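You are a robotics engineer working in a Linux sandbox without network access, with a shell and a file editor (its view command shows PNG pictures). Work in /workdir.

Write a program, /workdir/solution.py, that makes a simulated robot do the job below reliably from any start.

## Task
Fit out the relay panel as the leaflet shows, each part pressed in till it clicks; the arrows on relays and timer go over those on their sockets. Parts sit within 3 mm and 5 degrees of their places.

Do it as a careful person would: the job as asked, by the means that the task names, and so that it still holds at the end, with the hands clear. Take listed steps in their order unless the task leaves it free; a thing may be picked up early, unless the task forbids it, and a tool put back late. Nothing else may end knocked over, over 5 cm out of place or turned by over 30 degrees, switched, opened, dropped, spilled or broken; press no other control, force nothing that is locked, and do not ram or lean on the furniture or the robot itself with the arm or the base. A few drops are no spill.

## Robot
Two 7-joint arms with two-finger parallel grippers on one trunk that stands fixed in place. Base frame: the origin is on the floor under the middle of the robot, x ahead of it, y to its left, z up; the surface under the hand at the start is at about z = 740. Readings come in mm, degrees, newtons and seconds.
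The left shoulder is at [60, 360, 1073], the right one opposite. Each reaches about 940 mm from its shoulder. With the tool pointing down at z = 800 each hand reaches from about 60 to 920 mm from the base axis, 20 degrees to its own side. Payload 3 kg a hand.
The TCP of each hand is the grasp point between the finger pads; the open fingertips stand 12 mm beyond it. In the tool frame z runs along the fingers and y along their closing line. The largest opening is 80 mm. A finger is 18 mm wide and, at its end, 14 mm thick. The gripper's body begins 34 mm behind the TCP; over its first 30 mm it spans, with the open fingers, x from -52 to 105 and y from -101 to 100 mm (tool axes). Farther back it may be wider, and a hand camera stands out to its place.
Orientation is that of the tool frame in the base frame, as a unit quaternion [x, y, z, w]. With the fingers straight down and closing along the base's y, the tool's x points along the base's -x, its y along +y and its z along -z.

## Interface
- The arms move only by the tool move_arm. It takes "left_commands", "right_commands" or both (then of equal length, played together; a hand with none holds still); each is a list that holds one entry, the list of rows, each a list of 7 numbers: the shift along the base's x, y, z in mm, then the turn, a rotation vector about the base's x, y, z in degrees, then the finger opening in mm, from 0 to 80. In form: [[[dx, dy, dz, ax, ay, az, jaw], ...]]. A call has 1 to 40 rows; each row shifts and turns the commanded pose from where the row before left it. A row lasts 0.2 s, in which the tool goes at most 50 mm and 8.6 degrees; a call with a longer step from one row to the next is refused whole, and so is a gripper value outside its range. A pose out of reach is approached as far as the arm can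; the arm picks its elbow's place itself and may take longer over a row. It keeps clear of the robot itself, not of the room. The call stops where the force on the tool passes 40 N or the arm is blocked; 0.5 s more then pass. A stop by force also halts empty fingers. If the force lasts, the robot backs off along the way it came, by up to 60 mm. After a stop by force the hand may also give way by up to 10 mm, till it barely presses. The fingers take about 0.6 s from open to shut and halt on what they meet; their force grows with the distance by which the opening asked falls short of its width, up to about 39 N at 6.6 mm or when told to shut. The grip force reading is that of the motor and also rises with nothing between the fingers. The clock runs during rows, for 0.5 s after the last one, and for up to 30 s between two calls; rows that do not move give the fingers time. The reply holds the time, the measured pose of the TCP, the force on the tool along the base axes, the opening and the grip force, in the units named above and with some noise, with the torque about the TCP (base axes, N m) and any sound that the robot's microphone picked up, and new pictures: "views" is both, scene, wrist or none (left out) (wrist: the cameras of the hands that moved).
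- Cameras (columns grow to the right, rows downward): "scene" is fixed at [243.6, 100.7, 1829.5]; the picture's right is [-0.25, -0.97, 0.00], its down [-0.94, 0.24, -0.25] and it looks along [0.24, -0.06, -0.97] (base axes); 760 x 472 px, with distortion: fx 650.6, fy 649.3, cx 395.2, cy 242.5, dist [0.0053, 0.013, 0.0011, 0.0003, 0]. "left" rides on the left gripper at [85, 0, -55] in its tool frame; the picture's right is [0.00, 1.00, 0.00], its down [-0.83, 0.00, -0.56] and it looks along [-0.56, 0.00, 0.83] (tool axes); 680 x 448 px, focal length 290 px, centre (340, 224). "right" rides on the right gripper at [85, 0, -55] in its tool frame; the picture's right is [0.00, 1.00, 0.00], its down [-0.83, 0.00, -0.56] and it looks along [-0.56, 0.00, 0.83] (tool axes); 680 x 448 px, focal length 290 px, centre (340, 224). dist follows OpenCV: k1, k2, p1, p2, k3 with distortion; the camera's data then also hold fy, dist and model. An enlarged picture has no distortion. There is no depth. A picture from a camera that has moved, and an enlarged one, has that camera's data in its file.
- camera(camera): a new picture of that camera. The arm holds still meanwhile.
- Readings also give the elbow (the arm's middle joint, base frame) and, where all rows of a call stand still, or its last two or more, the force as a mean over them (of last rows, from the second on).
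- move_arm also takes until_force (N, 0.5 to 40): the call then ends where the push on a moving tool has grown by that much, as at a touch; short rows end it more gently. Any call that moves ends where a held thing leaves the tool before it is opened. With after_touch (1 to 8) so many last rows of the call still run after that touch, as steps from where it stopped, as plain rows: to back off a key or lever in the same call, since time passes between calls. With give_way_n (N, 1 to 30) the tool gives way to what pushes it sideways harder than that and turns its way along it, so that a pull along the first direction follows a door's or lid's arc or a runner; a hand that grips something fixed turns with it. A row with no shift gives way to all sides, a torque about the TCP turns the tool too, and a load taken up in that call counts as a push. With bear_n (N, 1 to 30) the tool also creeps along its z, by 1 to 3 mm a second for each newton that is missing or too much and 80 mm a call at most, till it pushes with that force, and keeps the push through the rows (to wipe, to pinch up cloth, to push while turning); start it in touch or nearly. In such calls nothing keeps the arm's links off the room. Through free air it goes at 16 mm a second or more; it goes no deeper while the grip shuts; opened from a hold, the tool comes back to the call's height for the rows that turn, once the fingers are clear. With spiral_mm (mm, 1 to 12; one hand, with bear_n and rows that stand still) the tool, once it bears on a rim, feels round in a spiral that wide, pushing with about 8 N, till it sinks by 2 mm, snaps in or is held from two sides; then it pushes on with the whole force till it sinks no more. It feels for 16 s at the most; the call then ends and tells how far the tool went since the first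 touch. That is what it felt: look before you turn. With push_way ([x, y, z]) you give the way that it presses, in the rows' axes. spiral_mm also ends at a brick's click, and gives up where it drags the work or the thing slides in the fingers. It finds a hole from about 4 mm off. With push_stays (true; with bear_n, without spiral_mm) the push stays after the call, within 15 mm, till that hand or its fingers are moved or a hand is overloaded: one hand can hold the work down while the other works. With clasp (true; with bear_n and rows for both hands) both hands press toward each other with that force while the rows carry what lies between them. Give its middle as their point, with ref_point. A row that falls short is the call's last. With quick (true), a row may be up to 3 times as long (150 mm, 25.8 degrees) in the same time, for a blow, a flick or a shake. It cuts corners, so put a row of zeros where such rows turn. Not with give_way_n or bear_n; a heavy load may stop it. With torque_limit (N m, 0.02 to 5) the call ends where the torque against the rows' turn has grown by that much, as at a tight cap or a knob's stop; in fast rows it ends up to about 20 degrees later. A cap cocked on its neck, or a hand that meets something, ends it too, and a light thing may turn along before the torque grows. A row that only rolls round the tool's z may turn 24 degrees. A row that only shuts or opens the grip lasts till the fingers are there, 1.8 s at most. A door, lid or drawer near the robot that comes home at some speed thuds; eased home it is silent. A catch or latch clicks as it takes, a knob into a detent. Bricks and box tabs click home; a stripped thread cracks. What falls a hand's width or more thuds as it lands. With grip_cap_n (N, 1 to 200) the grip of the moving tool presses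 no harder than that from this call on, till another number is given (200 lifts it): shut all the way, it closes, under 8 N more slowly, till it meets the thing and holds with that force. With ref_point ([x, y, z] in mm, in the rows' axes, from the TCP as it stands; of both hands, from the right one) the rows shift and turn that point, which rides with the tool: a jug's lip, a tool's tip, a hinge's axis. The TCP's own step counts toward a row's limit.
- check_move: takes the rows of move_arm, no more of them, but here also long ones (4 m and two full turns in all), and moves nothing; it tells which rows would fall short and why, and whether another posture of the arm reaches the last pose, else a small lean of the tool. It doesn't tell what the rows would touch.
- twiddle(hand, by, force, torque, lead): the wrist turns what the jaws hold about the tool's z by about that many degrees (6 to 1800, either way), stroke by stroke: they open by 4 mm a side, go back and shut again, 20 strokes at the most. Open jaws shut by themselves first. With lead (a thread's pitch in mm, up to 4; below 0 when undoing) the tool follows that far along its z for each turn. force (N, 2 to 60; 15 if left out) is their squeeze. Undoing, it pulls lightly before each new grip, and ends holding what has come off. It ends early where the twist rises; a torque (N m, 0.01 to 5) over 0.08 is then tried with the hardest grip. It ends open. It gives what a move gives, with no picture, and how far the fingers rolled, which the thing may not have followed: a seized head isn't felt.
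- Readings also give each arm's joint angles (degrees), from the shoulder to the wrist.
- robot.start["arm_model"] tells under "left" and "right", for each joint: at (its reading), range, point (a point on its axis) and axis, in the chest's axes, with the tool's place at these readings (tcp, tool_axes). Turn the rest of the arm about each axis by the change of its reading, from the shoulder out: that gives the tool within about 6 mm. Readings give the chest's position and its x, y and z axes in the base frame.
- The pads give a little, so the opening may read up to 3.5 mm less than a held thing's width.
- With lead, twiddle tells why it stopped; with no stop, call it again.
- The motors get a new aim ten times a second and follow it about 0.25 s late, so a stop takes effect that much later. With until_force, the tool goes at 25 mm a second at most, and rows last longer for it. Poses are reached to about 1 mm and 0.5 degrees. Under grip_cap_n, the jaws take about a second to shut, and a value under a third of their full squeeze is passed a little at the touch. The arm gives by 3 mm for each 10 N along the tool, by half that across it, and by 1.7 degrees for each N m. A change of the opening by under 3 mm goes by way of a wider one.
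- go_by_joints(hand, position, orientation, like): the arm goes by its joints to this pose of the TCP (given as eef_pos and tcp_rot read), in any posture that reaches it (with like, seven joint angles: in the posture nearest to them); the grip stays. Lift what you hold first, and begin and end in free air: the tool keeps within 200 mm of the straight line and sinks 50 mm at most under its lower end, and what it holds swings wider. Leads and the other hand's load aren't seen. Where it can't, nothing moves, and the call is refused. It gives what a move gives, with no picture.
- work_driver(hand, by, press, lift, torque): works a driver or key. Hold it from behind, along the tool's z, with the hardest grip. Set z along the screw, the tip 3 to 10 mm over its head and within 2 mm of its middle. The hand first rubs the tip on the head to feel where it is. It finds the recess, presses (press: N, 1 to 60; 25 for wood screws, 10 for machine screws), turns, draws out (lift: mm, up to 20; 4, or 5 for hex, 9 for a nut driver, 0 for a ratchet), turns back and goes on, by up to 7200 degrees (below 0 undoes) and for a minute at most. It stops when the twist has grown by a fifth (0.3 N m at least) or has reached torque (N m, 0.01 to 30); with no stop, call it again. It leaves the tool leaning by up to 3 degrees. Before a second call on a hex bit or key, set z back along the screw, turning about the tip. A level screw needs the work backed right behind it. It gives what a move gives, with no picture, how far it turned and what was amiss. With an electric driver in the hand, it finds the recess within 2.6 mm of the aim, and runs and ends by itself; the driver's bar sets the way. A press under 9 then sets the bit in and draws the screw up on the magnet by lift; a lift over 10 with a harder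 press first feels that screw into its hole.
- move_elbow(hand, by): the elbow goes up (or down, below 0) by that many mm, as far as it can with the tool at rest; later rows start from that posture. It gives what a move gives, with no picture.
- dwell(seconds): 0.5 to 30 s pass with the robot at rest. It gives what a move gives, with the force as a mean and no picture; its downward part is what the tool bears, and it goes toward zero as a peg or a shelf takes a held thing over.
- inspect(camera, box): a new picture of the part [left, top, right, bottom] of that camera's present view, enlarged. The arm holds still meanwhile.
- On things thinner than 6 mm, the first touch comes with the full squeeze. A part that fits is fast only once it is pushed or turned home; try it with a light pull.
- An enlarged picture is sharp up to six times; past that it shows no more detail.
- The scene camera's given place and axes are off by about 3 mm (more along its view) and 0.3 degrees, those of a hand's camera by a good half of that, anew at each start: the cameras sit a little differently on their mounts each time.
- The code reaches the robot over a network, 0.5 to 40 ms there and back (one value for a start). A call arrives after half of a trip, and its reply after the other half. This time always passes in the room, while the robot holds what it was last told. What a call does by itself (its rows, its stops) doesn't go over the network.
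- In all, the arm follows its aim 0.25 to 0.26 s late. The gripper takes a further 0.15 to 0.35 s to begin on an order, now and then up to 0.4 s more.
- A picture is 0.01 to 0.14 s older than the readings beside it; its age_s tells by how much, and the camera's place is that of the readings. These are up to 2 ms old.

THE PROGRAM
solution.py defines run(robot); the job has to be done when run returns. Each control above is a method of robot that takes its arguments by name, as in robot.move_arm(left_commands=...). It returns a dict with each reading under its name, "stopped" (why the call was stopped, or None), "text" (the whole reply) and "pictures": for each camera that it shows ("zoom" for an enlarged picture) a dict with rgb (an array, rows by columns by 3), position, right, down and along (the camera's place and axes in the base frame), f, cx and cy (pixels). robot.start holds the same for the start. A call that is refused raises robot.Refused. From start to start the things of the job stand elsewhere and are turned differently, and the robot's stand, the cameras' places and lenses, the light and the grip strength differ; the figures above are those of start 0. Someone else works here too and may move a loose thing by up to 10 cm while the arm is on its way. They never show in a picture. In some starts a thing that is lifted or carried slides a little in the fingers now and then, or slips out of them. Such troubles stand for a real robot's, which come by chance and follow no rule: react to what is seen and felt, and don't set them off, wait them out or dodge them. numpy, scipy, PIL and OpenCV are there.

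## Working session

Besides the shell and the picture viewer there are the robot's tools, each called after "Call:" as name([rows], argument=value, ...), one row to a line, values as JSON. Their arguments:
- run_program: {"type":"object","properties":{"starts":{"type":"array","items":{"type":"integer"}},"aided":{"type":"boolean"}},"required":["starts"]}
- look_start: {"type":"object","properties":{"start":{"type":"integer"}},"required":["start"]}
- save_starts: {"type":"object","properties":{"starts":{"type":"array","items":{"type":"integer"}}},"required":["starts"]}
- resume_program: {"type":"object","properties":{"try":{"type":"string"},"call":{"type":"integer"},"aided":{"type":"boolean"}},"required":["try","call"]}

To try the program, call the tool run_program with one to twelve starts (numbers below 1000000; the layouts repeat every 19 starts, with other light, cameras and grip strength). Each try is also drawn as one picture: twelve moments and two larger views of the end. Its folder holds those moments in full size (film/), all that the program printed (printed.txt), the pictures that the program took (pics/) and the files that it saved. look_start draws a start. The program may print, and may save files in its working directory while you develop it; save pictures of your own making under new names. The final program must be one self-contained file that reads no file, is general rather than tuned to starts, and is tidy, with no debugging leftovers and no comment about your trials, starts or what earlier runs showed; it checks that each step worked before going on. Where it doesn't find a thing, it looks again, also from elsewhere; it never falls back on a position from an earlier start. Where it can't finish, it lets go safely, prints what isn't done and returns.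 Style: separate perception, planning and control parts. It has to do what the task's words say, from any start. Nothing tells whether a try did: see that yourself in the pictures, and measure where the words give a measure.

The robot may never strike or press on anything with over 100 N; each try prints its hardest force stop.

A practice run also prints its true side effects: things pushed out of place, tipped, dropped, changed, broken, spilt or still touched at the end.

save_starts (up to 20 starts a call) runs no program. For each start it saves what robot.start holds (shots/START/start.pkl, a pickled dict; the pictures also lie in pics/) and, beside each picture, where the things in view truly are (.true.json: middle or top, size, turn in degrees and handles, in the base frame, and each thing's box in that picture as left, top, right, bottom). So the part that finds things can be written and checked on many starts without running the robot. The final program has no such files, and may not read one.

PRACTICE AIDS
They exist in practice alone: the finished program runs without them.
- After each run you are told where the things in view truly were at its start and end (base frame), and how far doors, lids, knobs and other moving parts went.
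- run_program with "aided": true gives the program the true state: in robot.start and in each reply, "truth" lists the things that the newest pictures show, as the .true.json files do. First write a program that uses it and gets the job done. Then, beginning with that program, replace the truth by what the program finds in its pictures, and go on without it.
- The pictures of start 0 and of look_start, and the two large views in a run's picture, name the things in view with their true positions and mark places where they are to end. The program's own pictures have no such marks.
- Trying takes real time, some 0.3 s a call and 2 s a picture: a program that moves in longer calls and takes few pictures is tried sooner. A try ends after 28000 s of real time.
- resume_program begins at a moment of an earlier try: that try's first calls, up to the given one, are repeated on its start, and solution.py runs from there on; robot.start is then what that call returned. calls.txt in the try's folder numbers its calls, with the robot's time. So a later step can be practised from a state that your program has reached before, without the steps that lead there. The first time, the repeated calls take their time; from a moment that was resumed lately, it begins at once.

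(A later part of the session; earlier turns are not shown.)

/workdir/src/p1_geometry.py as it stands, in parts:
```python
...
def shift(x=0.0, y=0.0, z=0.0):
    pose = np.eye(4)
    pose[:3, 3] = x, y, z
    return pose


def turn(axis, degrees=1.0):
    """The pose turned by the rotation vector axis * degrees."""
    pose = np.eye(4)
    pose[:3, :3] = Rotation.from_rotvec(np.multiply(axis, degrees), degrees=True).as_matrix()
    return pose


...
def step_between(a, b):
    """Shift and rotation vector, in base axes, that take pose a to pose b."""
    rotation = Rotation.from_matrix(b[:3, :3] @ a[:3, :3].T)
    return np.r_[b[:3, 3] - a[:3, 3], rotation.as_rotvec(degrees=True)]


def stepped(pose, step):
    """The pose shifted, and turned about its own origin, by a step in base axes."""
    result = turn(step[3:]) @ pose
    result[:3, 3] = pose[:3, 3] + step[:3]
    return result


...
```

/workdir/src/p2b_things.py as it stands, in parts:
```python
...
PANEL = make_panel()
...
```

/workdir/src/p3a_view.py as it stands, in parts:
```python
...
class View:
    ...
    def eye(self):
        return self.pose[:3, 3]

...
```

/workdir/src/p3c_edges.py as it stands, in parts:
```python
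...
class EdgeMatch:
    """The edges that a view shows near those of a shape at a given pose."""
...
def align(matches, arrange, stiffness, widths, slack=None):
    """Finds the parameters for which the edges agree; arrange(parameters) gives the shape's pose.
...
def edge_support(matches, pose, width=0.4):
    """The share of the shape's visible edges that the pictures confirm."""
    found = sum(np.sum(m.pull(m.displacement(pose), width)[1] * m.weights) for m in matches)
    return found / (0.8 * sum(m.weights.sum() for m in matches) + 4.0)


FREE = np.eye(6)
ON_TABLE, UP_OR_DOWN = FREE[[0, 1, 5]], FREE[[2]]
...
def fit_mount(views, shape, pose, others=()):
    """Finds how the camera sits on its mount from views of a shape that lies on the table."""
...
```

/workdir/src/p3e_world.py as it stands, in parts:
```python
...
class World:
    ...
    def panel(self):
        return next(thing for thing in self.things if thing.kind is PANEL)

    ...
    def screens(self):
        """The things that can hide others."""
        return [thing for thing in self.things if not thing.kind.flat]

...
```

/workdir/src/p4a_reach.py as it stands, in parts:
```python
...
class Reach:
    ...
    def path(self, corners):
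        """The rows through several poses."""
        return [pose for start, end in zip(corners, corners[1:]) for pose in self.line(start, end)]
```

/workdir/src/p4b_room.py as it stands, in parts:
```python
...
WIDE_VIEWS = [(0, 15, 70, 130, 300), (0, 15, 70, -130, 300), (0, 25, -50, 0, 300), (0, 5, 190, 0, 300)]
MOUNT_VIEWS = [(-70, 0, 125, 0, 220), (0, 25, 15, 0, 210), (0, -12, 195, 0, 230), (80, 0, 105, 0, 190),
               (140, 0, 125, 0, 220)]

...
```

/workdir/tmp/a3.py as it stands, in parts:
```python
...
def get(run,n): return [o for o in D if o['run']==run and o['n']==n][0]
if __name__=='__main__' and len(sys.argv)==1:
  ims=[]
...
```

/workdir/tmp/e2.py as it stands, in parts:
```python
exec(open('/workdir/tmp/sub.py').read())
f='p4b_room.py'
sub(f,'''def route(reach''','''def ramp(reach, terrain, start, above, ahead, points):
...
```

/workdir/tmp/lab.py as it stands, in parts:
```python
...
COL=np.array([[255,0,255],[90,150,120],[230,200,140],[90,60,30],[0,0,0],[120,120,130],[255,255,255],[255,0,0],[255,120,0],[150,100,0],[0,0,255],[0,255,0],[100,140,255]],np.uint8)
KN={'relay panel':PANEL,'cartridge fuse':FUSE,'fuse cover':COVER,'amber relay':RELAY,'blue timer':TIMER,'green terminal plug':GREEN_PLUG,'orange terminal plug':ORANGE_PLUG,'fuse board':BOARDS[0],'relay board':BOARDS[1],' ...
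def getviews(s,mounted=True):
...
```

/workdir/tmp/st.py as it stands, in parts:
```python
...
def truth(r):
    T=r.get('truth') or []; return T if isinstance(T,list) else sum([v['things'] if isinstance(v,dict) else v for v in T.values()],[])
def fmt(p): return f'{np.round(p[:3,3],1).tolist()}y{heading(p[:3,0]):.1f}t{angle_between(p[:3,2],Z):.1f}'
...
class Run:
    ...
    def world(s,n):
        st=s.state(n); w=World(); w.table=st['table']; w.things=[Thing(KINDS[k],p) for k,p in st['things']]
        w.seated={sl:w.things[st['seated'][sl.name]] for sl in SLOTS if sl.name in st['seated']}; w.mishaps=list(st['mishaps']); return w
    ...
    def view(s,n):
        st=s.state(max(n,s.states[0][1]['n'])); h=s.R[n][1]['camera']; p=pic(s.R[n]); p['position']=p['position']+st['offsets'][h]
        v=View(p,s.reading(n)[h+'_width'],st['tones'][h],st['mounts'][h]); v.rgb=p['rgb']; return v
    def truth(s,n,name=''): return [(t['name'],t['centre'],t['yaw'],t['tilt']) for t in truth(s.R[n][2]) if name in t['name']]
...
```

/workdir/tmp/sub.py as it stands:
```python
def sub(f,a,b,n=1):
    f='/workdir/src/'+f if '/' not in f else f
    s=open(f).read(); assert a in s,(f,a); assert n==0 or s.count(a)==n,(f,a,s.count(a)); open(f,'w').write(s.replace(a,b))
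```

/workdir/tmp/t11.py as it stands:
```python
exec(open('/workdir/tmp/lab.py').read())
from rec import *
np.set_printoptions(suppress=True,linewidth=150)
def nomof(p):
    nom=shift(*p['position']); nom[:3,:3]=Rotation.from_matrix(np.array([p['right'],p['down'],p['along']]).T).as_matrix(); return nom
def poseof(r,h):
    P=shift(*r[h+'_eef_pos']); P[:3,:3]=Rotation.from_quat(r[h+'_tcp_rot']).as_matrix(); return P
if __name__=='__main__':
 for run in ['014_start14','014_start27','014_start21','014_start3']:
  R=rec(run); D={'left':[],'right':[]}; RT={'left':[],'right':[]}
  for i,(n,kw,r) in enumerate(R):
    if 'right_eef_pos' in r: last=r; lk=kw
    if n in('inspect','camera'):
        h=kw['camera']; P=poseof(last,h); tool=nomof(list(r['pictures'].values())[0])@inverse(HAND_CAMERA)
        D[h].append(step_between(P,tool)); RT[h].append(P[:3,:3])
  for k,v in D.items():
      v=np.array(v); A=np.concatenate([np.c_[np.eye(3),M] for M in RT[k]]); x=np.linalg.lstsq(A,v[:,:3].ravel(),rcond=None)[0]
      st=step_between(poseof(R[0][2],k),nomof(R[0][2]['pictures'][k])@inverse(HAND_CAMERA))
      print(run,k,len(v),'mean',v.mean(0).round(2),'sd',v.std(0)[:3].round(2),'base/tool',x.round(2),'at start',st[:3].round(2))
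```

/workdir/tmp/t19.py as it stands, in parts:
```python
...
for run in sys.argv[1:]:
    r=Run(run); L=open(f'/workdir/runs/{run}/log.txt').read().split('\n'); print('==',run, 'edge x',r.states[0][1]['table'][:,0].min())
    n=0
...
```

View /workdir/tmp/m.png

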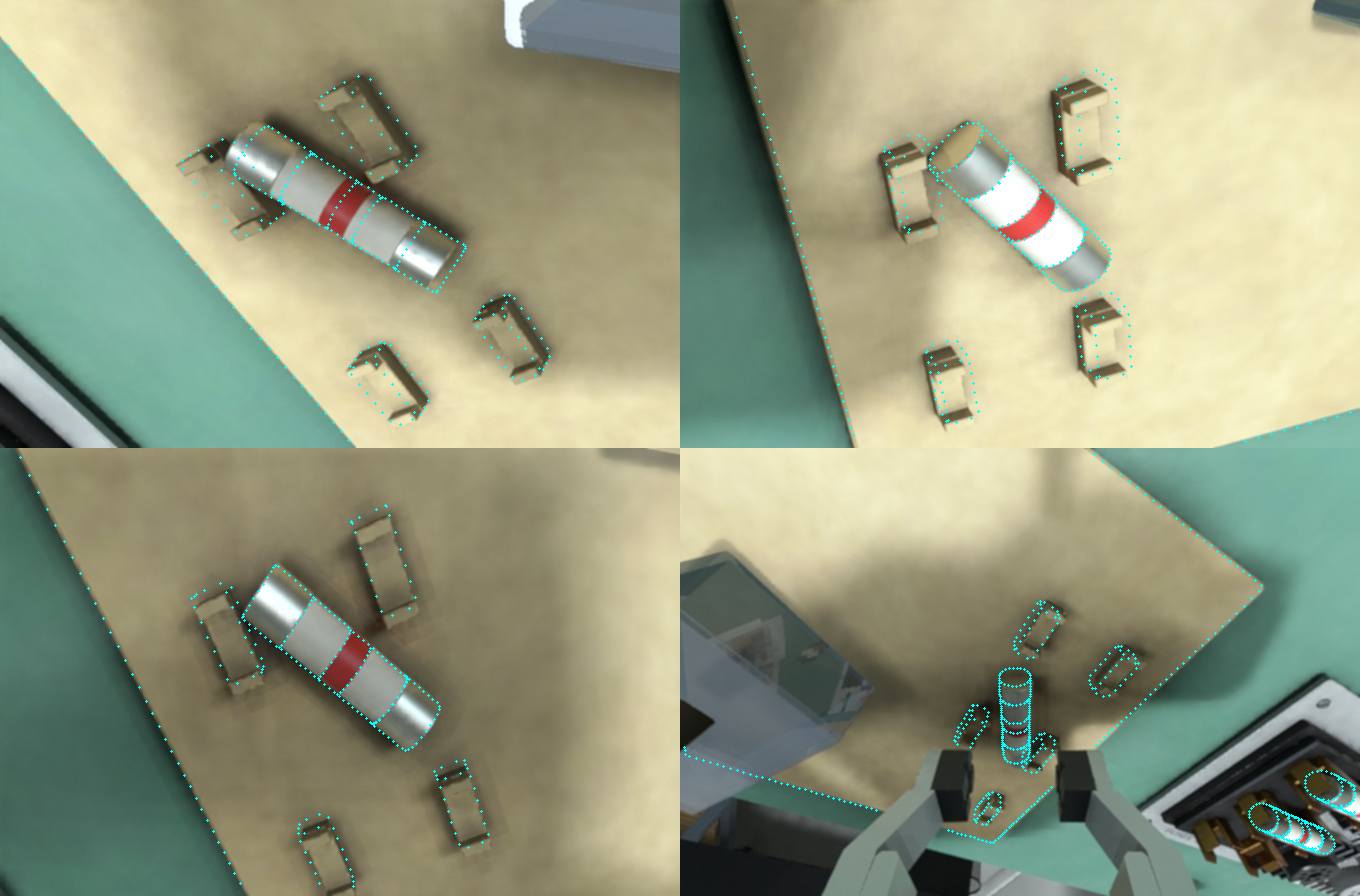

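```bash
cd /workdir; cat > tmp/a9.py <<'E'
exec(open('/workdir/tmp/st.py').read())
import re,glob,os
NAMES={'relay':'amber relay','timer':'timer','fuse':'cartridge','fuse cover':'cover','green plug':'green','orange plug':'orange'}
for d in sorted(glob.glob('/workdir/runs/019_*')+glob.glob('/workdir/runs/022_*')):
    run=os.path.basename(d); r=Run(run); ins=None; E={'left':[],'right':[]}; instudy=False; fm=[]
    for l in open(d+'/log.txt'):
        m=re.match(r'#(\d+) (\w+)',l)
        if m and m[2]=='inspect': ins=int(m[1])
        if l.startswith('> study'): instudy=True
        if l.startswith('< study'): instudy=False
        if l.startswith('< fit_mount'): fm.append(l.split(', ')[-1][:4])
        m=re.match(r'< examine S\((.*)@(\[.*?\])y(\S+)t(\S+) c(\S+) e(\S+)\)',l)
        if m and instudy and float(m[6])>0.6:
            p=np.array(eval(m[2])); T=[t for t in truth(r.R[ins][2]) if NAMES[m[1]] in t['name']]
            if T:
                t=min(T,key=lambda t:np.linalg.norm(np.array(t['centre'])-p)); E[r.R[ins][1]['camera']].append(np.r_[p-t['centre'],float(m[6])])
    st=r.states[-1][1]
    print(run[4:],fm,*[f"{h[0]} n{len(v)} med{np.median(v,0).round(2).tolist()} max{np.abs(v).max(0)[:3].round(1).tolist()}" for h,v in E.items() if v])
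E
OMP_NUM_THREADS=1 python3 tmp/a9.py
```

```text
start38 ['0.75', '0.73'] l n14 med[0.0, -0.2, -0.55, 0.88] max[38.3, 3.7, 46.8] r n3 med[0.5, 0.3, 0.3, 0.91] max[0.6, 0.4, 0.4]
start39 ['0.80', '0.75'] l n11 med[0.2, 0.0, -0.1, 0.86] max[1.0, 0.5, 0.5] r n6 med[-0.15, -0.15, -0.1, 0.9] max[0.8, 0.4, 0.5]
start40 ['0.79', '0.81'] l n7 med[-0.2, -0.1, -0.1, 0.92] max[0.5, 0.8, 0.4] r n4 med[-0.05, 0.05, 0.05, 0.82] max[0.6, 0.6, 1.4]
start41 ['0.81', '0.80'] l n8 med[-0.3, -0.15, 0.1, 0.89] max[0.8, 0.8, 1.0] r n5 med[0.1, 0.1, -0.4, 0.92] max[0.4, 0.5, 1.3]
start42 ['0.78', '0.80'] l n6 med[0.0, 0.0, 0.0, 0.94] max[0.4, 0.1, 0.3] r n15 med[-0.4, 0.3, 0.0, 0.88] max[0.7, 0.7, 0.6]
start43 ['0.80', '0.80'] l n13 med[0.3, -0.4, -0.2, 0.9] max[1.3, 1.1, 1.0] r n3 med[0.2, -0.3, 0.7, 0.92] max[0.4, 0.4, 0.9]
start44 ['0.81', '0.82'] l n10 med[0.15, 0.1, 0.05, 0.96] max[0.6, 0.6, 0.7] r n3 med[-0.3, -0.1, 0.1, 0.91] max[0.6, 0.5, 0.7]
start45 ['0.80', '0.80'] l n11 med[-0.2, 0.2, -0.1, 0.92] max[0.5, 0.5, 0.8] r n6 med[-0.6, 0.45, -0.35, 0.82] max[0.9, 1.0, 0.8]
start46 ['0.79', '0.79'] l n9 med[0.3, 0.6, 0.0, 0.91] max[0.7, 1.1, 0.7] r n3 med[0.0, 0.4, 0.0, 0.94] max[0.4, 0.5, 0.6]
start47 ['0.81', '0.79'] l n5 med[-0.2, -0.4, -0.4, 0.93] max[0.2, 0.5, 1.1] r n7 med[-0.2, 0.0, -0.5, 0.89] max[1.1, 0.7, 1.6]
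start48 ['0.77', '0.79'] l n6 med[-0.05, 0.25, -0.4, 0.92] max[0.5, 0.6, 1.1] r n9 med[-0.2, 0.6, 0.0, 0.93] max[0.5, 0.9, 0.8]
start49 ['0.78', '0.79'] l n2 med[0.6, 0.35, 0.15, 0.94] max[0.9, 0.4, 0.3] r n16 med[0.25, 0.1, 0.0, 0.91] max[0.7, 0.8, 1.0]
start69 ['0.78', '0.80'] l n4 med[-0.15, -0.05, -0.1, 0.9] max[0.4, 0.2, 0.8] r n11 med[-0.3, 0.3, -0.4, 0.91] max[1.3, 0.6, 0.9]
start70 ['0.77', '0.75'] l n9 med[0.5, 0.3, -0.1, 0.93] max[0.7, 0.5, 0.8] r n6 med[0.35, -0.05, 0.15, 0.92] max[0.9, 0.5, 0.9]
start71 ['0.81', '0.81'] l n4 med[-0.55, -0.4, 0.0, 0.9] max[0.8, 0.4, 0.3] r n14 med[-0.05, -0.6, -0.4, 0.82] max[0.8, 1.3, 1.3]
start72 ['0.75', '0.77'] l n8 med[-0.15, -0.1, -0.3, 0.9] max[0.3, 0.5, 0.9] r n3 med[0.0, -0.4, 0.0, 0.94] max[0.3, 0.6, 0.8]
start73 ['0.80', '0.78'] l n5 med[0.5, 0.0, 0.1, 0.95] max[0.7, 0.4, 0.4] r n6 med[0.45, 0.3, 0.2, 0.93] max[0.9, 0.4, 1.0]
start74 ['0.82', '0.77'] l n16 med[0.15, 1.05, 0.0, 0.72] max[1.3, 1.5, 1.4] r n4 med[145.35, -129.85, 365.05, 0.77] max[292.0, 261.6, 740.5]
start75 ['0.75', '0.67'] l n11 med[0.5, 0.8, -0.8, 0.73] max[1.7, 1.8, 1.8] r n8 med[0.0, 0.2, -0.1, 0.86] max[0.7, 0.7, 1.3]
start76 ['0.78', '0.82'] l n15 med[-0.2, 0.0, -0.2, 0.93] max[0.8, 0.5, 0.5] r n4 med[0.4, 0.25, -0.5, 0.81] max[1.9, 0.9, 3.8]
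start77 ['0.82', '0.76'] l n11 med[0.1, 0.1, 0.0, 0.9] max[1.0, 0.7, 0.6] r n6 med[0.3, -0.55, 0.3, 0.82] max[0.8, 0.9, 0.8]
start80 ['0.81', '0.79'] l n6 med[-0.1, 0.2, -0.15, 0.94] max[0.5, 0.4, 0.6] r n7 med[-0.2, 0.3, 0.1, 0.92] max[0.7, 0.7, 0.7]
start81 ['0.80', '0.76'] l n10 med[0.15, 0.2, 0.0, 0.91] max[0.6, 0.5, 0.7] r n8 med[0.05, 0.05, 0.25, 0.92] max[0.5, 0.9, 0.7]
start85 ['0.78', '0.81'] l n8 med[0.25, 0.1, 0.2, 0.9] max[0.4, 0.2, 0.8] r n6 med[0.4, 0.4, -0.05, 0.84] max[0.7, 1.0, 0.8]
```

```bash
cd /workdir; cat > tmp/a10.py <<'E'
exec(open('/workdir/tmp/st.py').read())
import re,glob,os,sys
def calib(run):
    r=Run(run); out=[]; cur=None
    for l in open(f'/workdir/runs/{run}/log.txt'):
        if l.startswith('> calibrate'): cur=[]
        m=re.match(r'#(\d+) inspect',l)
        if m and cur is not None: cur.append(int(m[1]))
        if l.startswith('< fit_mount'): out.append(cur); cur=None
    return r,out
if __name__=='__main__':
  for run in sys.argv[1:]:
    r,C=calib(run)
    for ns in C:
        h=r.R[ns[0]][1]['camera']; V=[r.view(n) for n in ns]; w=r.world(r.states[0][1]['n']); st=r.states[0][1]
        print(run,h,len(ns),'mount',step_between(np.eye(4),st['mounts'][h]).round(2),'offset',st['offsets'][h].round(2),fmt(w.panel.pose),r.truth(ns[0],'relay panel')[:1])
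        print('    per view',[round(edge_support([EdgeMatch(v,PANEL.shape,w.panel.pose,1.2,w.screens())],w.panel.pose),2) for v in V])
        rng=np.random.default_rng(0)
        for k in range(4):
            m,p,s=fit_mount(V,PANEL.shape,stepped(w.panel.pose,np.r_[rng.normal(size=2)*k,0,0,0,0]),w.screens())
            print('    ',step_between(np.eye(4),m).round(2),fmt(p),round(s,3))
E
OMP_NUM_THREADS=1 python3 tmp/a10.py 022_start74 022_start75 022_start73; grep -n "fit_mount\|update" runs/022_start7[45]/log.txt | head -20 | cut -c1-260
```

```text
022_start74 right 5 mount [ 0.82 -0.49  2.57  0.02 -0.34  0.09] offset [-0.03  0.76 -0.71] [548.2, 35.9, 740.0]y160.5t0.0 [('relay panel', [548.0, 36.0, 759.0], 161.0, 0)]
    per view [np.float64(0.75), np.float64(0.81), np.float64(0.8), np.float64(0.73), np.float64(0.79)]
     [ 0.84 -0.48  2.59  0.03 -0.35  0.09] [548.4, 35.9, 740.0]y160.8t0.0 0.818
     [ 0.84 -0.49  2.59  0.03 -0.35  0.09] [548.4, 35.9, 740.0]y160.8t0.0 0.818
     [ 0.84 -0.48  2.59  0.03 -0.35  0.09] [548.4, 35.9, 740.0]y160.8t0.0 0.818
     [ 0.84 -0.48  2.59  0.03 -0.35  0.09] [548.4, 35.9, 740.0]y160.8t0.0 0.818
022_start74 left 5 mount [ 3.39 -0.41 -3.91  0.25 -0.34  0.49] offset [ 0.33  0.11 -0.16] [548.2, 35.9, 740.0]y160.5t0.0 [('relay panel', [548.0, 36.0, 759.0], 161.0, 0)]
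    per view [np.float64(0.78), np.float64(0.83), np.float64(0.74), np.float64(0.73), np.float64(0.79)]
     [ 3.45 -0.39 -3.91  0.25 -0.35  0.5 ] [548.2, 35.9, 740.0]y160.5t0.0 0.772
     [ 3.44 -0.39 -3.91  0.25 -0.35  0.5 ] [548.2, 35.9, 740.0]y160.5t0.0 0.772
     [ 3.44 -0.39 -3.91  0.25 -0.35  0.5 ] [548.2, 35.9, 740.0]y160.5t0.0 0.772
     [ 3.44 -0.39 -3.91  0.25 -0.35  0.5 ] [548.2, 35.9, 740.0]y160.5t0.0 0.772
022_start75 right 5 mount [ 1.63 -1.75 -1.71  0.04 -0.14 -0.07] offset [ 0.55 -0.53 -0.77] [639.4, -124.9, 740.0]y-89.0t0.0 [('relay panel', [639.0, -125.0, 759.0], -88.0, 0)]
    per view [np.float64(0.72), np.float64(0.69), np.float64(0.63), np.float64(0.73), np.float64(0.67)]
     [ 1.64 -1.75 -1.68  0.04 -0.14 -0.07] [639.1, -124.8, 740.0]y-88.7t0.0 0.743
     [ 1.64 -1.75 -1.68  0.04 -0.14 -0.07] [639.1, -124.8, 740.0]y-88.6t0.0 0.743
     [ 1.64 -1.75 -1.68  0.04 -0.14 -0.07] [639.1, -124.8, 740.0]y-88.6t0.0 0.743
     [ 1.64 -1.75 -1.68  0.04 -0.14 -0.07] [639.1, -124.8, 740.0]y-88.7t0.0 0.743
022_start75 left 5 mount [ 3.41  0.79 -0.49  0.15 -0.32  0.17] offset [-0.06 -0.19 -0.07] [639.4, -124.9, 740.0]y-89.0t0.0 [('relay panel', [639.0, -125.0, 759.0], -88.0, 0)]
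    per view [np.float64(0.66), np.float64(0.58), np.float64(0.68), np.float64(0.75), np.float64(0.7)]
     [ 3.46  0.82 -0.49  0.15 -0.33  0.19] [639.4, -124.9, 740.0]y-89.0t0.0 0.673
     [ 3.46  0.83 -0.48  0.15 -0.33  0.2 ] [639.4, -124.9, 740.0]y-89.0t0.0 0.672
     [ 3.45  0.82 -0.48  0.15 -0.33  0.19] [639.4, -124.9, 740.0]y-89.0t0.0 0.673
     [ 3.46  0.82 -0.48  0.15 -0.33  0.2 ] [639.4, -124.9, 740.0]y-89.0t0.0 0.673
022_start73 right 5 mount [ 0.29  0.26  2.4   0.18 -0.1   0.03] offset [ 0.91 -0.04 -0.63] [517.4, -98.7, 740.0]y-83.0t0.0 [('relay panel', [517.0, -99.0, 759.0], -83.0, 0)]
    per view [np.float64(0.77), np.float64(0.82), np.float64(0.79), np.float64(0.83), np.float64(0.76)]
     [ 0.28  0.27  2.38  0.17 -0.1   0.03] [517.5, -98.7, 740.0]y-83.1t0.0 0.801
     [ 0.28  0.27  2.39  0.17 -0.09  0.03] [517.5, -98.7, 740.0]y-83.1t0.0 0.8
     [ 0.28  0.27  2.39  0.17 -0.1   0.03] [517.5, -98.7, 740.0]y-83.1t0.0 0.801
     [ 0.28  0.27  2.39  0.17 -0.09  0.03] [517.5, -98.7, 740.0]y-83.1t0.0 0.801
022_start73 left 5 mount [ 0.78  1.32  0.83  0.04 -0.09  0.21] offset [ 0.11 -0.36 -0.14] [517.4, -98.7, 740.0]y-83.0t0.0 [('relay panel', [517.0, -99.0, 759.0], -83.0, 0)]
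    per view [np.float64(0.77), np.float64(0.8), np.float64(0.75), np.float64(0.79), np.float64(0.77)]
     [ 0.86  1.43  0.85  0.06 -0.12  0.22] [517.4, -98.7, 740.0]y-83.0t0.0 0.782
     [ 0.86  1.43  0.85  0.06 -0.12  0.22] [517.4, -98.7, 740.0]y-83.0t0.0 0.781
     [ 0.86  1.43  0.85  0.06 -0.12  0.22] [517.4, -98.7, 740.0]y-83.0t0.0 0.781
     [ 0.86  1.43  0.85  0.06 -0.12  0.22] [517.4, -98.7, 740.0]y-83.0t0.0 0.781
runs/022_start74/log.txt:54:< update None leaflet@[848.2, 4.1, 740.0]y-89.8t0.0 | panel@[550.6, 35.6, 740.0]y161.1t0.0 | fuse board@[526.5, 269.2, 740.0]y-90.1t0.0 | relay board@[534.8, -295.2, 740.0]y-93.6t0.0 | fuse cover@[567.2, 360.8, 771.5]y-23.9t0.0 | ti
runs/022_start74/log.txt:80:< fit_mount ([0.8, -0.5, 2.6]y0.1t0.3, [548.4, 35.9, 740.0]y160.8t0.0, 0.82)  [2.4s]
runs/022_start74/log.txt:109:< fit_mount ([3.4, -0.4, -3.9]y0.5t0.4, [548.2, 35.9, 740.0]y160.5t0.0, 0.77)  [1.5s]
runs/022_start74/log.txt:303:< update None leaflet@[845.5, 2.6, 740.0]y-90.0t0.0 | panel@[545.7, 34.7, 740.0]y160.6t0.0 | fuse board@[523.4, 270.3, 740.0]y-90.5t0.0 | relay board@[534.8, -295.2, 740.0]y-93.6t0.0 | fuse cover@[563.9, 362.6, 774.9]y-24.7t0.0 | t
runs/022_start74/log.txt:928:< update None leaflet@[847.2, 1.0, 740.0]y-89.9t0.0 | panel@[547.9, 36.4, 740.0]y160.8t0.0 | fuse board@[525.4, 270.7, 740.0]y-90.1t0.0 | relay board@[532.2, -296.6, 740.0]y-93.5t0.0 | fuse@[638.6, 4.9, 773.0]y160.8t0.0 | fuse@[627
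runs/022_start74/log.txt:957:< update None leaflet@[847.1, -0.3, 740.0]y-90.0t0.0 | panel@[549.1, 36.1, 740.0]y161.0t0.0 | fuse board@[525.4, 270.4, 740.0]y-90.2t0.0 | relay board@[533.9, -296.7, 740.0]y-93.5t0.0 | fuse@[639.8, 4.8, 773.0]y161.0t0.0 | fuse@[62
runs/022_start74/log.txt:985:< update None leaflet@[846.6, -1.6, 740.0]y-90.0t0.0 | panel@[548.2, 36.4, 740.0]y161.1t0.0 | fuse board@[524.4, 269.8, 740.0]y-90.5t0.0 | relay board@[533.6, -296.4, 740.0]y-93.4t0.0 | fuse@[639.0, 5.3, 773.0]y161.1t0.0 | fuse@[62
runs/022_start74/log.txt:1009:< update None leaflet@[847.0, 0.8, 740.0]y-89.9t0.0 | panel@[547.8, 36.5, 740.0]y160.8t0.0 | fuse board@[525.3, 270.7, 740.0]y-90.2t0.0 | relay board@[532.3, -297.0, 740.0]y-93.4t0.0 | fuse@[638.4, 4.9, 773.0]y160.8t0.0 | fuse@[62
runs/022_start74/log.txt:1039:< update None leaflet@[847.3, -0.0, 740.0]y-89.9t0.0 | panel@[549.3, 36.5, 740.0]y161.1t0.0 | fuse board@[524.9, 270.6, 740.0]y-90.2t0.0 | relay board@[534.1, -296.4, 740.0]y-93.6t0.0 | fuse@[640.1, 5.4, 773.0]y161.1t0.0 | fuse@[6
runs/022_start74/log.txt:1097:< update None leaflet@[846.9, -0.6, 740.0]y-89.9t0.0 | panel@[548.2, 36.2, 740.0]y161.0t0.0 | fuse board@[524.4, 269.8, 740.0]y-90.5t0.0 | relay board@[533.6, -296.7, 740.0]y-93.4t0.0 | fuse@[639.0, 4.9, 773.0]y161.0t0.0 | fuse@[6
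runs/022_start74/log.txt:1121:< update None leaflet@[847.2, 1.6, 740.0]y-89.9t0.0 | panel@[548.3, 36.1, 740.0]y160.8t0.0 | fuse board@[525.7, 270.3, 740.0]y-90.2t0.0 | relay board@[532.5, -296.4, 740.0]y-93.5t0.0 | fuse@[638.9, 4.5, 773.0]y160.8t0.0 | fuse@[62
runs/022_start74/log.txt:1149:< update None leaflet@[847.5, -0.1, 740.0]y-90.0t0.0 | panel@[549.2, 36.4, 740.0]y161.1t0.0 | fuse board@[525.6, 270.3, 740.0]y-90.2t0.0 | relay board@[533.9, -296.5, 740.0]y-93.6t0.0 | fuse@[640.0, 5.3, 773.0]y161.1t0.0 | fuse@[6
runs/022_start74/log.txt:1175:< update None leaflet@[846.9, -2.4, 740.0]y-90.1t0.0 | panel@[548.3, 36.3, 740.0]y161.1t0.0 | fuse board@[525.7, 269.9, 740.0]y-90.3t0.0 | relay board@[533.5, -296.5, 740.0]y-93.4t0.0 | fuse@[639.1, 5.3, 773.0]y161.1t0.0 | fuse@[6
runs/022_start74/log.txt:1199:< update None leaflet@[847.3, 1.4, 740.0]y-89.9t0.0 | panel@[548.2, 36.1, 740.0]y160.8t0.0 | fuse board@[525.8, 270.3, 740.0]y-90.2t0.0 | relay board@[532.7, -296.3, 740.0]y-93.4t0.0 | fuse@[638.8, 4.6, 773.0]y160.8t0.0 | fuse@[62
runs/022_start74/log.txt:1227:< update None leaflet@[847.2, -0.1, 740.0]y-89.9t0.0 | panel@[549.0, 36.0, 740.0]y161.0t0.0 | fuse board@[525.0, 270.3, 740.0]y-90.3t0.0 | relay board@[534.1, -296.6, 740.0]y-93.6t0.0 | fuse@[639.8, 4.8, 773.0]y161.0t0.0 | fuse@[6
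runs/022_start74/log.txt:1253:< update None leaflet@[847.0, -2.3, 740.0]y-89.9t0.0 | panel@[548.0, 36.3, 740.0]y161.1t0.0 | fuse board@[524.8, 269.8, 740.0]y-90.4t0.0 | relay board@[533.1, -296.5, 740.0]y-93.4t0.0 | fuse@[638.9, 5.2, 773.0]y161.1t0.0 | fuse@[6
runs/022_start74/log.txt:1277:< update None leaflet@[847.3, 1.1, 740.0]y-90.0t0.0 | panel@[548.3, 36.2, 740.0]y160.8t0.0 | fuse board@[525.9, 270.3, 740.0]y-90.2t0.0 | relay board@[532.6, -296.5, 740.0]y-93.5t0.0 | fuse@[638.9, 4.6, 773.0]y160.8t0.0 | fuse@[62
runs/022_start74/log.txt:1305:< update None leaflet@[847.4, -0.4, 740.0]y-89.9t0.0 | panel@[549.3, 36.0, 740.0]y160.9t0.0 | fuse board@[525.6, 270.5, 740.0]y-90.2t0.0 | relay board@[534.0, -296.8, 740.0]y-93.6t0.0 | fuse@[640.0, 4.6, 773.0]y160.9t0.0 | fuse@[6
runs/022_start74/log.txt:1331:< update None leaflet@[846.8, -0.5, 740.0]y-90.1t0.0 | panel@[548.3, 36.3, 740.0]y161.1t0.0 | fuse board@[525.0, 269.8, 740.0]y-90.4t0.0 | relay board@[533.7, -296.5, 740.0]y-93.4t0.0 | fuse@[639.1, 5.2, 773.0]y161.1t0.0 | fuse@[6
runs/022_start74/log.txt:1355:< update None leaflet@[848.0, 1.6, 740.0]y-89.9t0.0 | panel@[548.3, 36.0, 740.0]y160.8t0.0 | fuse board@[526.1, 270.3, 740.0]y-90.2t0.0 | relay board@[532.9, -296.4, 740.0]y-93.5t0.0 | fuse@[639.0, 4.4, 773.0]y160.8t0.0 | fuse@[62
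```

```bash
cd /workdir; cat > tmp/a11.py <<'E'
exec(open('/workdir/tmp/a10.py').read().split("if __name__")[0])
def studies(run):
    out=[]; cur=None
    for l in open(f'/workdir/runs/{run}/log.txt'):
        if l.startswith('> study'): cur=[]
        m=re.match(r'#(\d+) inspect',l)
        if m and cur is not None: cur.append(int(m[1]))
        m=re.match(r'< examine S\((.*)@(\[.*?\])y(\S+)t(\S+) c(\S+) e(\S+)\)',l)
        if m and cur is not None: last=m
        if l.startswith('< study'):
            if 'True' in l and float(last[4])<0.5 and float(last[6])>0.6: out.append((cur,KINDS[last[1]],shift(*eval(last[2]))@turn(Z,float(last[3]))))
            cur=None
    return out
def bundle(groups,mount,extra,stiff=(0.3,30.)):
    # groups: [views, shape, pose, freedom]
    f0={id(v):(v.focal,v.centre.copy()) for g in groups for v in g[0]}; ex=np.zeros(4)
    for reach in (2.0,1.5,0.8,0.8):
        n=10+sum(len(g[3]) for g in groups)
        def arrange(p):
            poses=[]; k=10
            for V,sh,pose,fr in groups:
                e=ex+p[6:10]
                for v in V:
                    v.pose=shift(*e[1:])@v.nominal@stepped(mount,p[:6]); v.focal=f0[id(v)][0]*(1+0.01*e[0])
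                poses.append(stepped(pose,p[k:k+len(fr)]@fr)); k+=len(fr)
            return poses
        P=arrange(np.zeros(n)); M=[]
        for i,g in enumerate(groups):
            for v in g[0]:
                m=EdgeMatch(v,g[1],P[i],1.5*reach); d=m.displacement; m.displacement=lambda poses,d=d,i=i:d(poses[i]); m.g=i; M.append(m)
        slack=np.r_[step_between(mount,np.eye(4)),np.zeros(n-6)]
        c=align(M,arrange,np.array([stiff[0]]*3+[stiff[1]]*3+[0.1 if extra else 1e6]+[1e6]*3+[0.01]*(n-10)),np.maximum(reach*np.array([.6,.42,.3]),.25),slack)
        P=arrange(c); mount=stepped(mount,c[:6]); ex=ex+c[6:10]
        for g,p in zip(groups,P): g[2]=p
        sup=[edge_support([m for m in M if m.g==i],P) for i in range(len(groups))]
    return mount,ex,sup
if __name__=='__main__':
  for run,h in [('022_start74','left'),('022_start75','left'),('022_start73','left'),('022_start77','right')]:
    r,C=calib(run); ns=[c for c in C if r.R[c[0]][1]['camera']==h][0]; w=r.world(r.states[0][1]['n']); st=r.states[0][1]
    S=[s for s in studies(run) if r.R[s[0][0]][1]['camera']==h][:8]
    print(run,h,step_between(np.eye(4),st['mounts'][h]).round(2))
    for use,extra in (('panel',0),('panel',1),('all',0),('all',1)):
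        G=[[[r.view(n) for n in ns],PANEL.shape,w.panel.pose,ON_TABLE]]+[[[r.view(n) for n in s[0]],s[1].shape,s[2],FREE] for s in S if use=='all']
        m,ex,sup=bundle(G,st['mounts'][h],extra); print('  ',use,extra,step_between(np.eye(4),m).round(2),ex.round(2),np.round(sup,2))
E
OMP_NUM_THREADS=1 python3 tmp/a11.py
```

```text
022_start74 left [ 3.39 -0.41 -3.91  0.25 -0.34  0.49]
   panel 0 [ 3.45 -0.39 -3.91  0.25 -0.35  0.5 ] [-0. -0.  0. -0.] [0.77]
   panel 1 [ 3.48 -0.38 -3.28  0.26 -0.36  0.52] [-0.27 -0.    0.   -0.  ] [0.77]
   all 0 [ 2.2  -0.61 -3.77  0.21 -0.05  0.05] [-0. -0.  0.  0.] [0.76 0.94 0.88 0.76 0.87 0.85 0.81 0.89 0.91]
   all 1 [ 2.19 -0.63 -3.14  0.21 -0.04  0.04] [-0.27 -0.    0.    0.  ] [0.76 0.94 0.88 0.75 0.87 0.85 0.81 0.89 0.91]
022_start75 left [ 3.41  0.79 -0.49  0.15 -0.32  0.17]
   panel 0 [ 3.46  0.81 -0.49  0.15 -0.33  0.2 ] [ 0. -0.  0. -0.] [0.67]
   panel 1 [ 3.51  0.8  -1.01  0.14 -0.34  0.21] [ 0.21 -0.    0.   -0.  ] [0.67]
   all 0 [ 2.18  0.98 -0.54  0.18 -0.05 -0.16] [-0. -0.  0. -0.] [0.67 0.83 0.91 0.82 0.88 0.89 0.82 0.9  0.87]
   all 1 [ 2.19  0.98 -0.4   0.18 -0.05 -0.16] [-0.06 -0.    0.   -0.  ] [0.67 0.83 0.91 0.82 0.88 0.89 0.82 0.9  0.87]
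022_start73 left [ 0.78  1.32  0.83  0.04 -0.09  0.21]
   panel 0 [ 0.86  1.43  0.85  0.06 -0.12  0.22] [-0.  0. -0. -0.] [0.78]
   panel 1 [ 0.84  1.46  1.5   0.07 -0.11  0.21] [-0.28  0.   -0.   -0.  ] [0.78]
   all 0 [ 0.79  1.43  0.85  0.06 -0.1   0.22] [-0.  0. -0. -0.] [0.78 0.95 0.96 0.95 0.95]
   all 1 [ 0.78  1.46  1.54  0.07 -0.1   0.22] [-0.3  0.  -0.  -0. ] [0.78 0.95 0.96 0.95 0.95]
022_start77 right [-2.26 -0.41  1.7  -0.07  0.13 -0.25]
   panel 0 [-2.36 -0.4   1.74 -0.07  0.14 -0.27] [-0. -0.  0.  0.] [0.82]
   panel 1 [-2.35 -0.39  1.8  -0.06  0.14 -0.27] [-0.03 -0.    0.    0.  ] [0.82]
   all 0 [-1.8  -0.4   1.72 -0.06 -0.02  0.04] [ 0. -0.  0.  0.] [0.82 0.91 0.91 0.92 0.95]
   all 1 [-1.81 -0.42  1.51 -0.07 -0.02  0.04] [ 0.09 -0.    0.    0.  ] [0.82 0.91 0.91 0.92 0.95]
```

```bash
cd /workdir; python3 - <<'E'
exec(open('/workdir/tmp/sub.py').read())
sub('p4b_room.py','''MOUNT_VIEWS = [(-70, 0, 125, 0, 220), (0, 25, 15, 0, 210), (0, -12, 195, 0, 230), (80, 0, 105, 0, 190),
               (140, 0, 125, 0, 220)]''','''MOUNT_VIEWS = [(-70, 0, 125, 70, 220), (0, 25, 15, -100, 210), (0, -12, 195, 100, 230), (80, 0, 105, -70, 190),
               (140, 0, 125, 0, 220)]''')
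E
python3 build.py dev 0
```

```text
2376 lines
```

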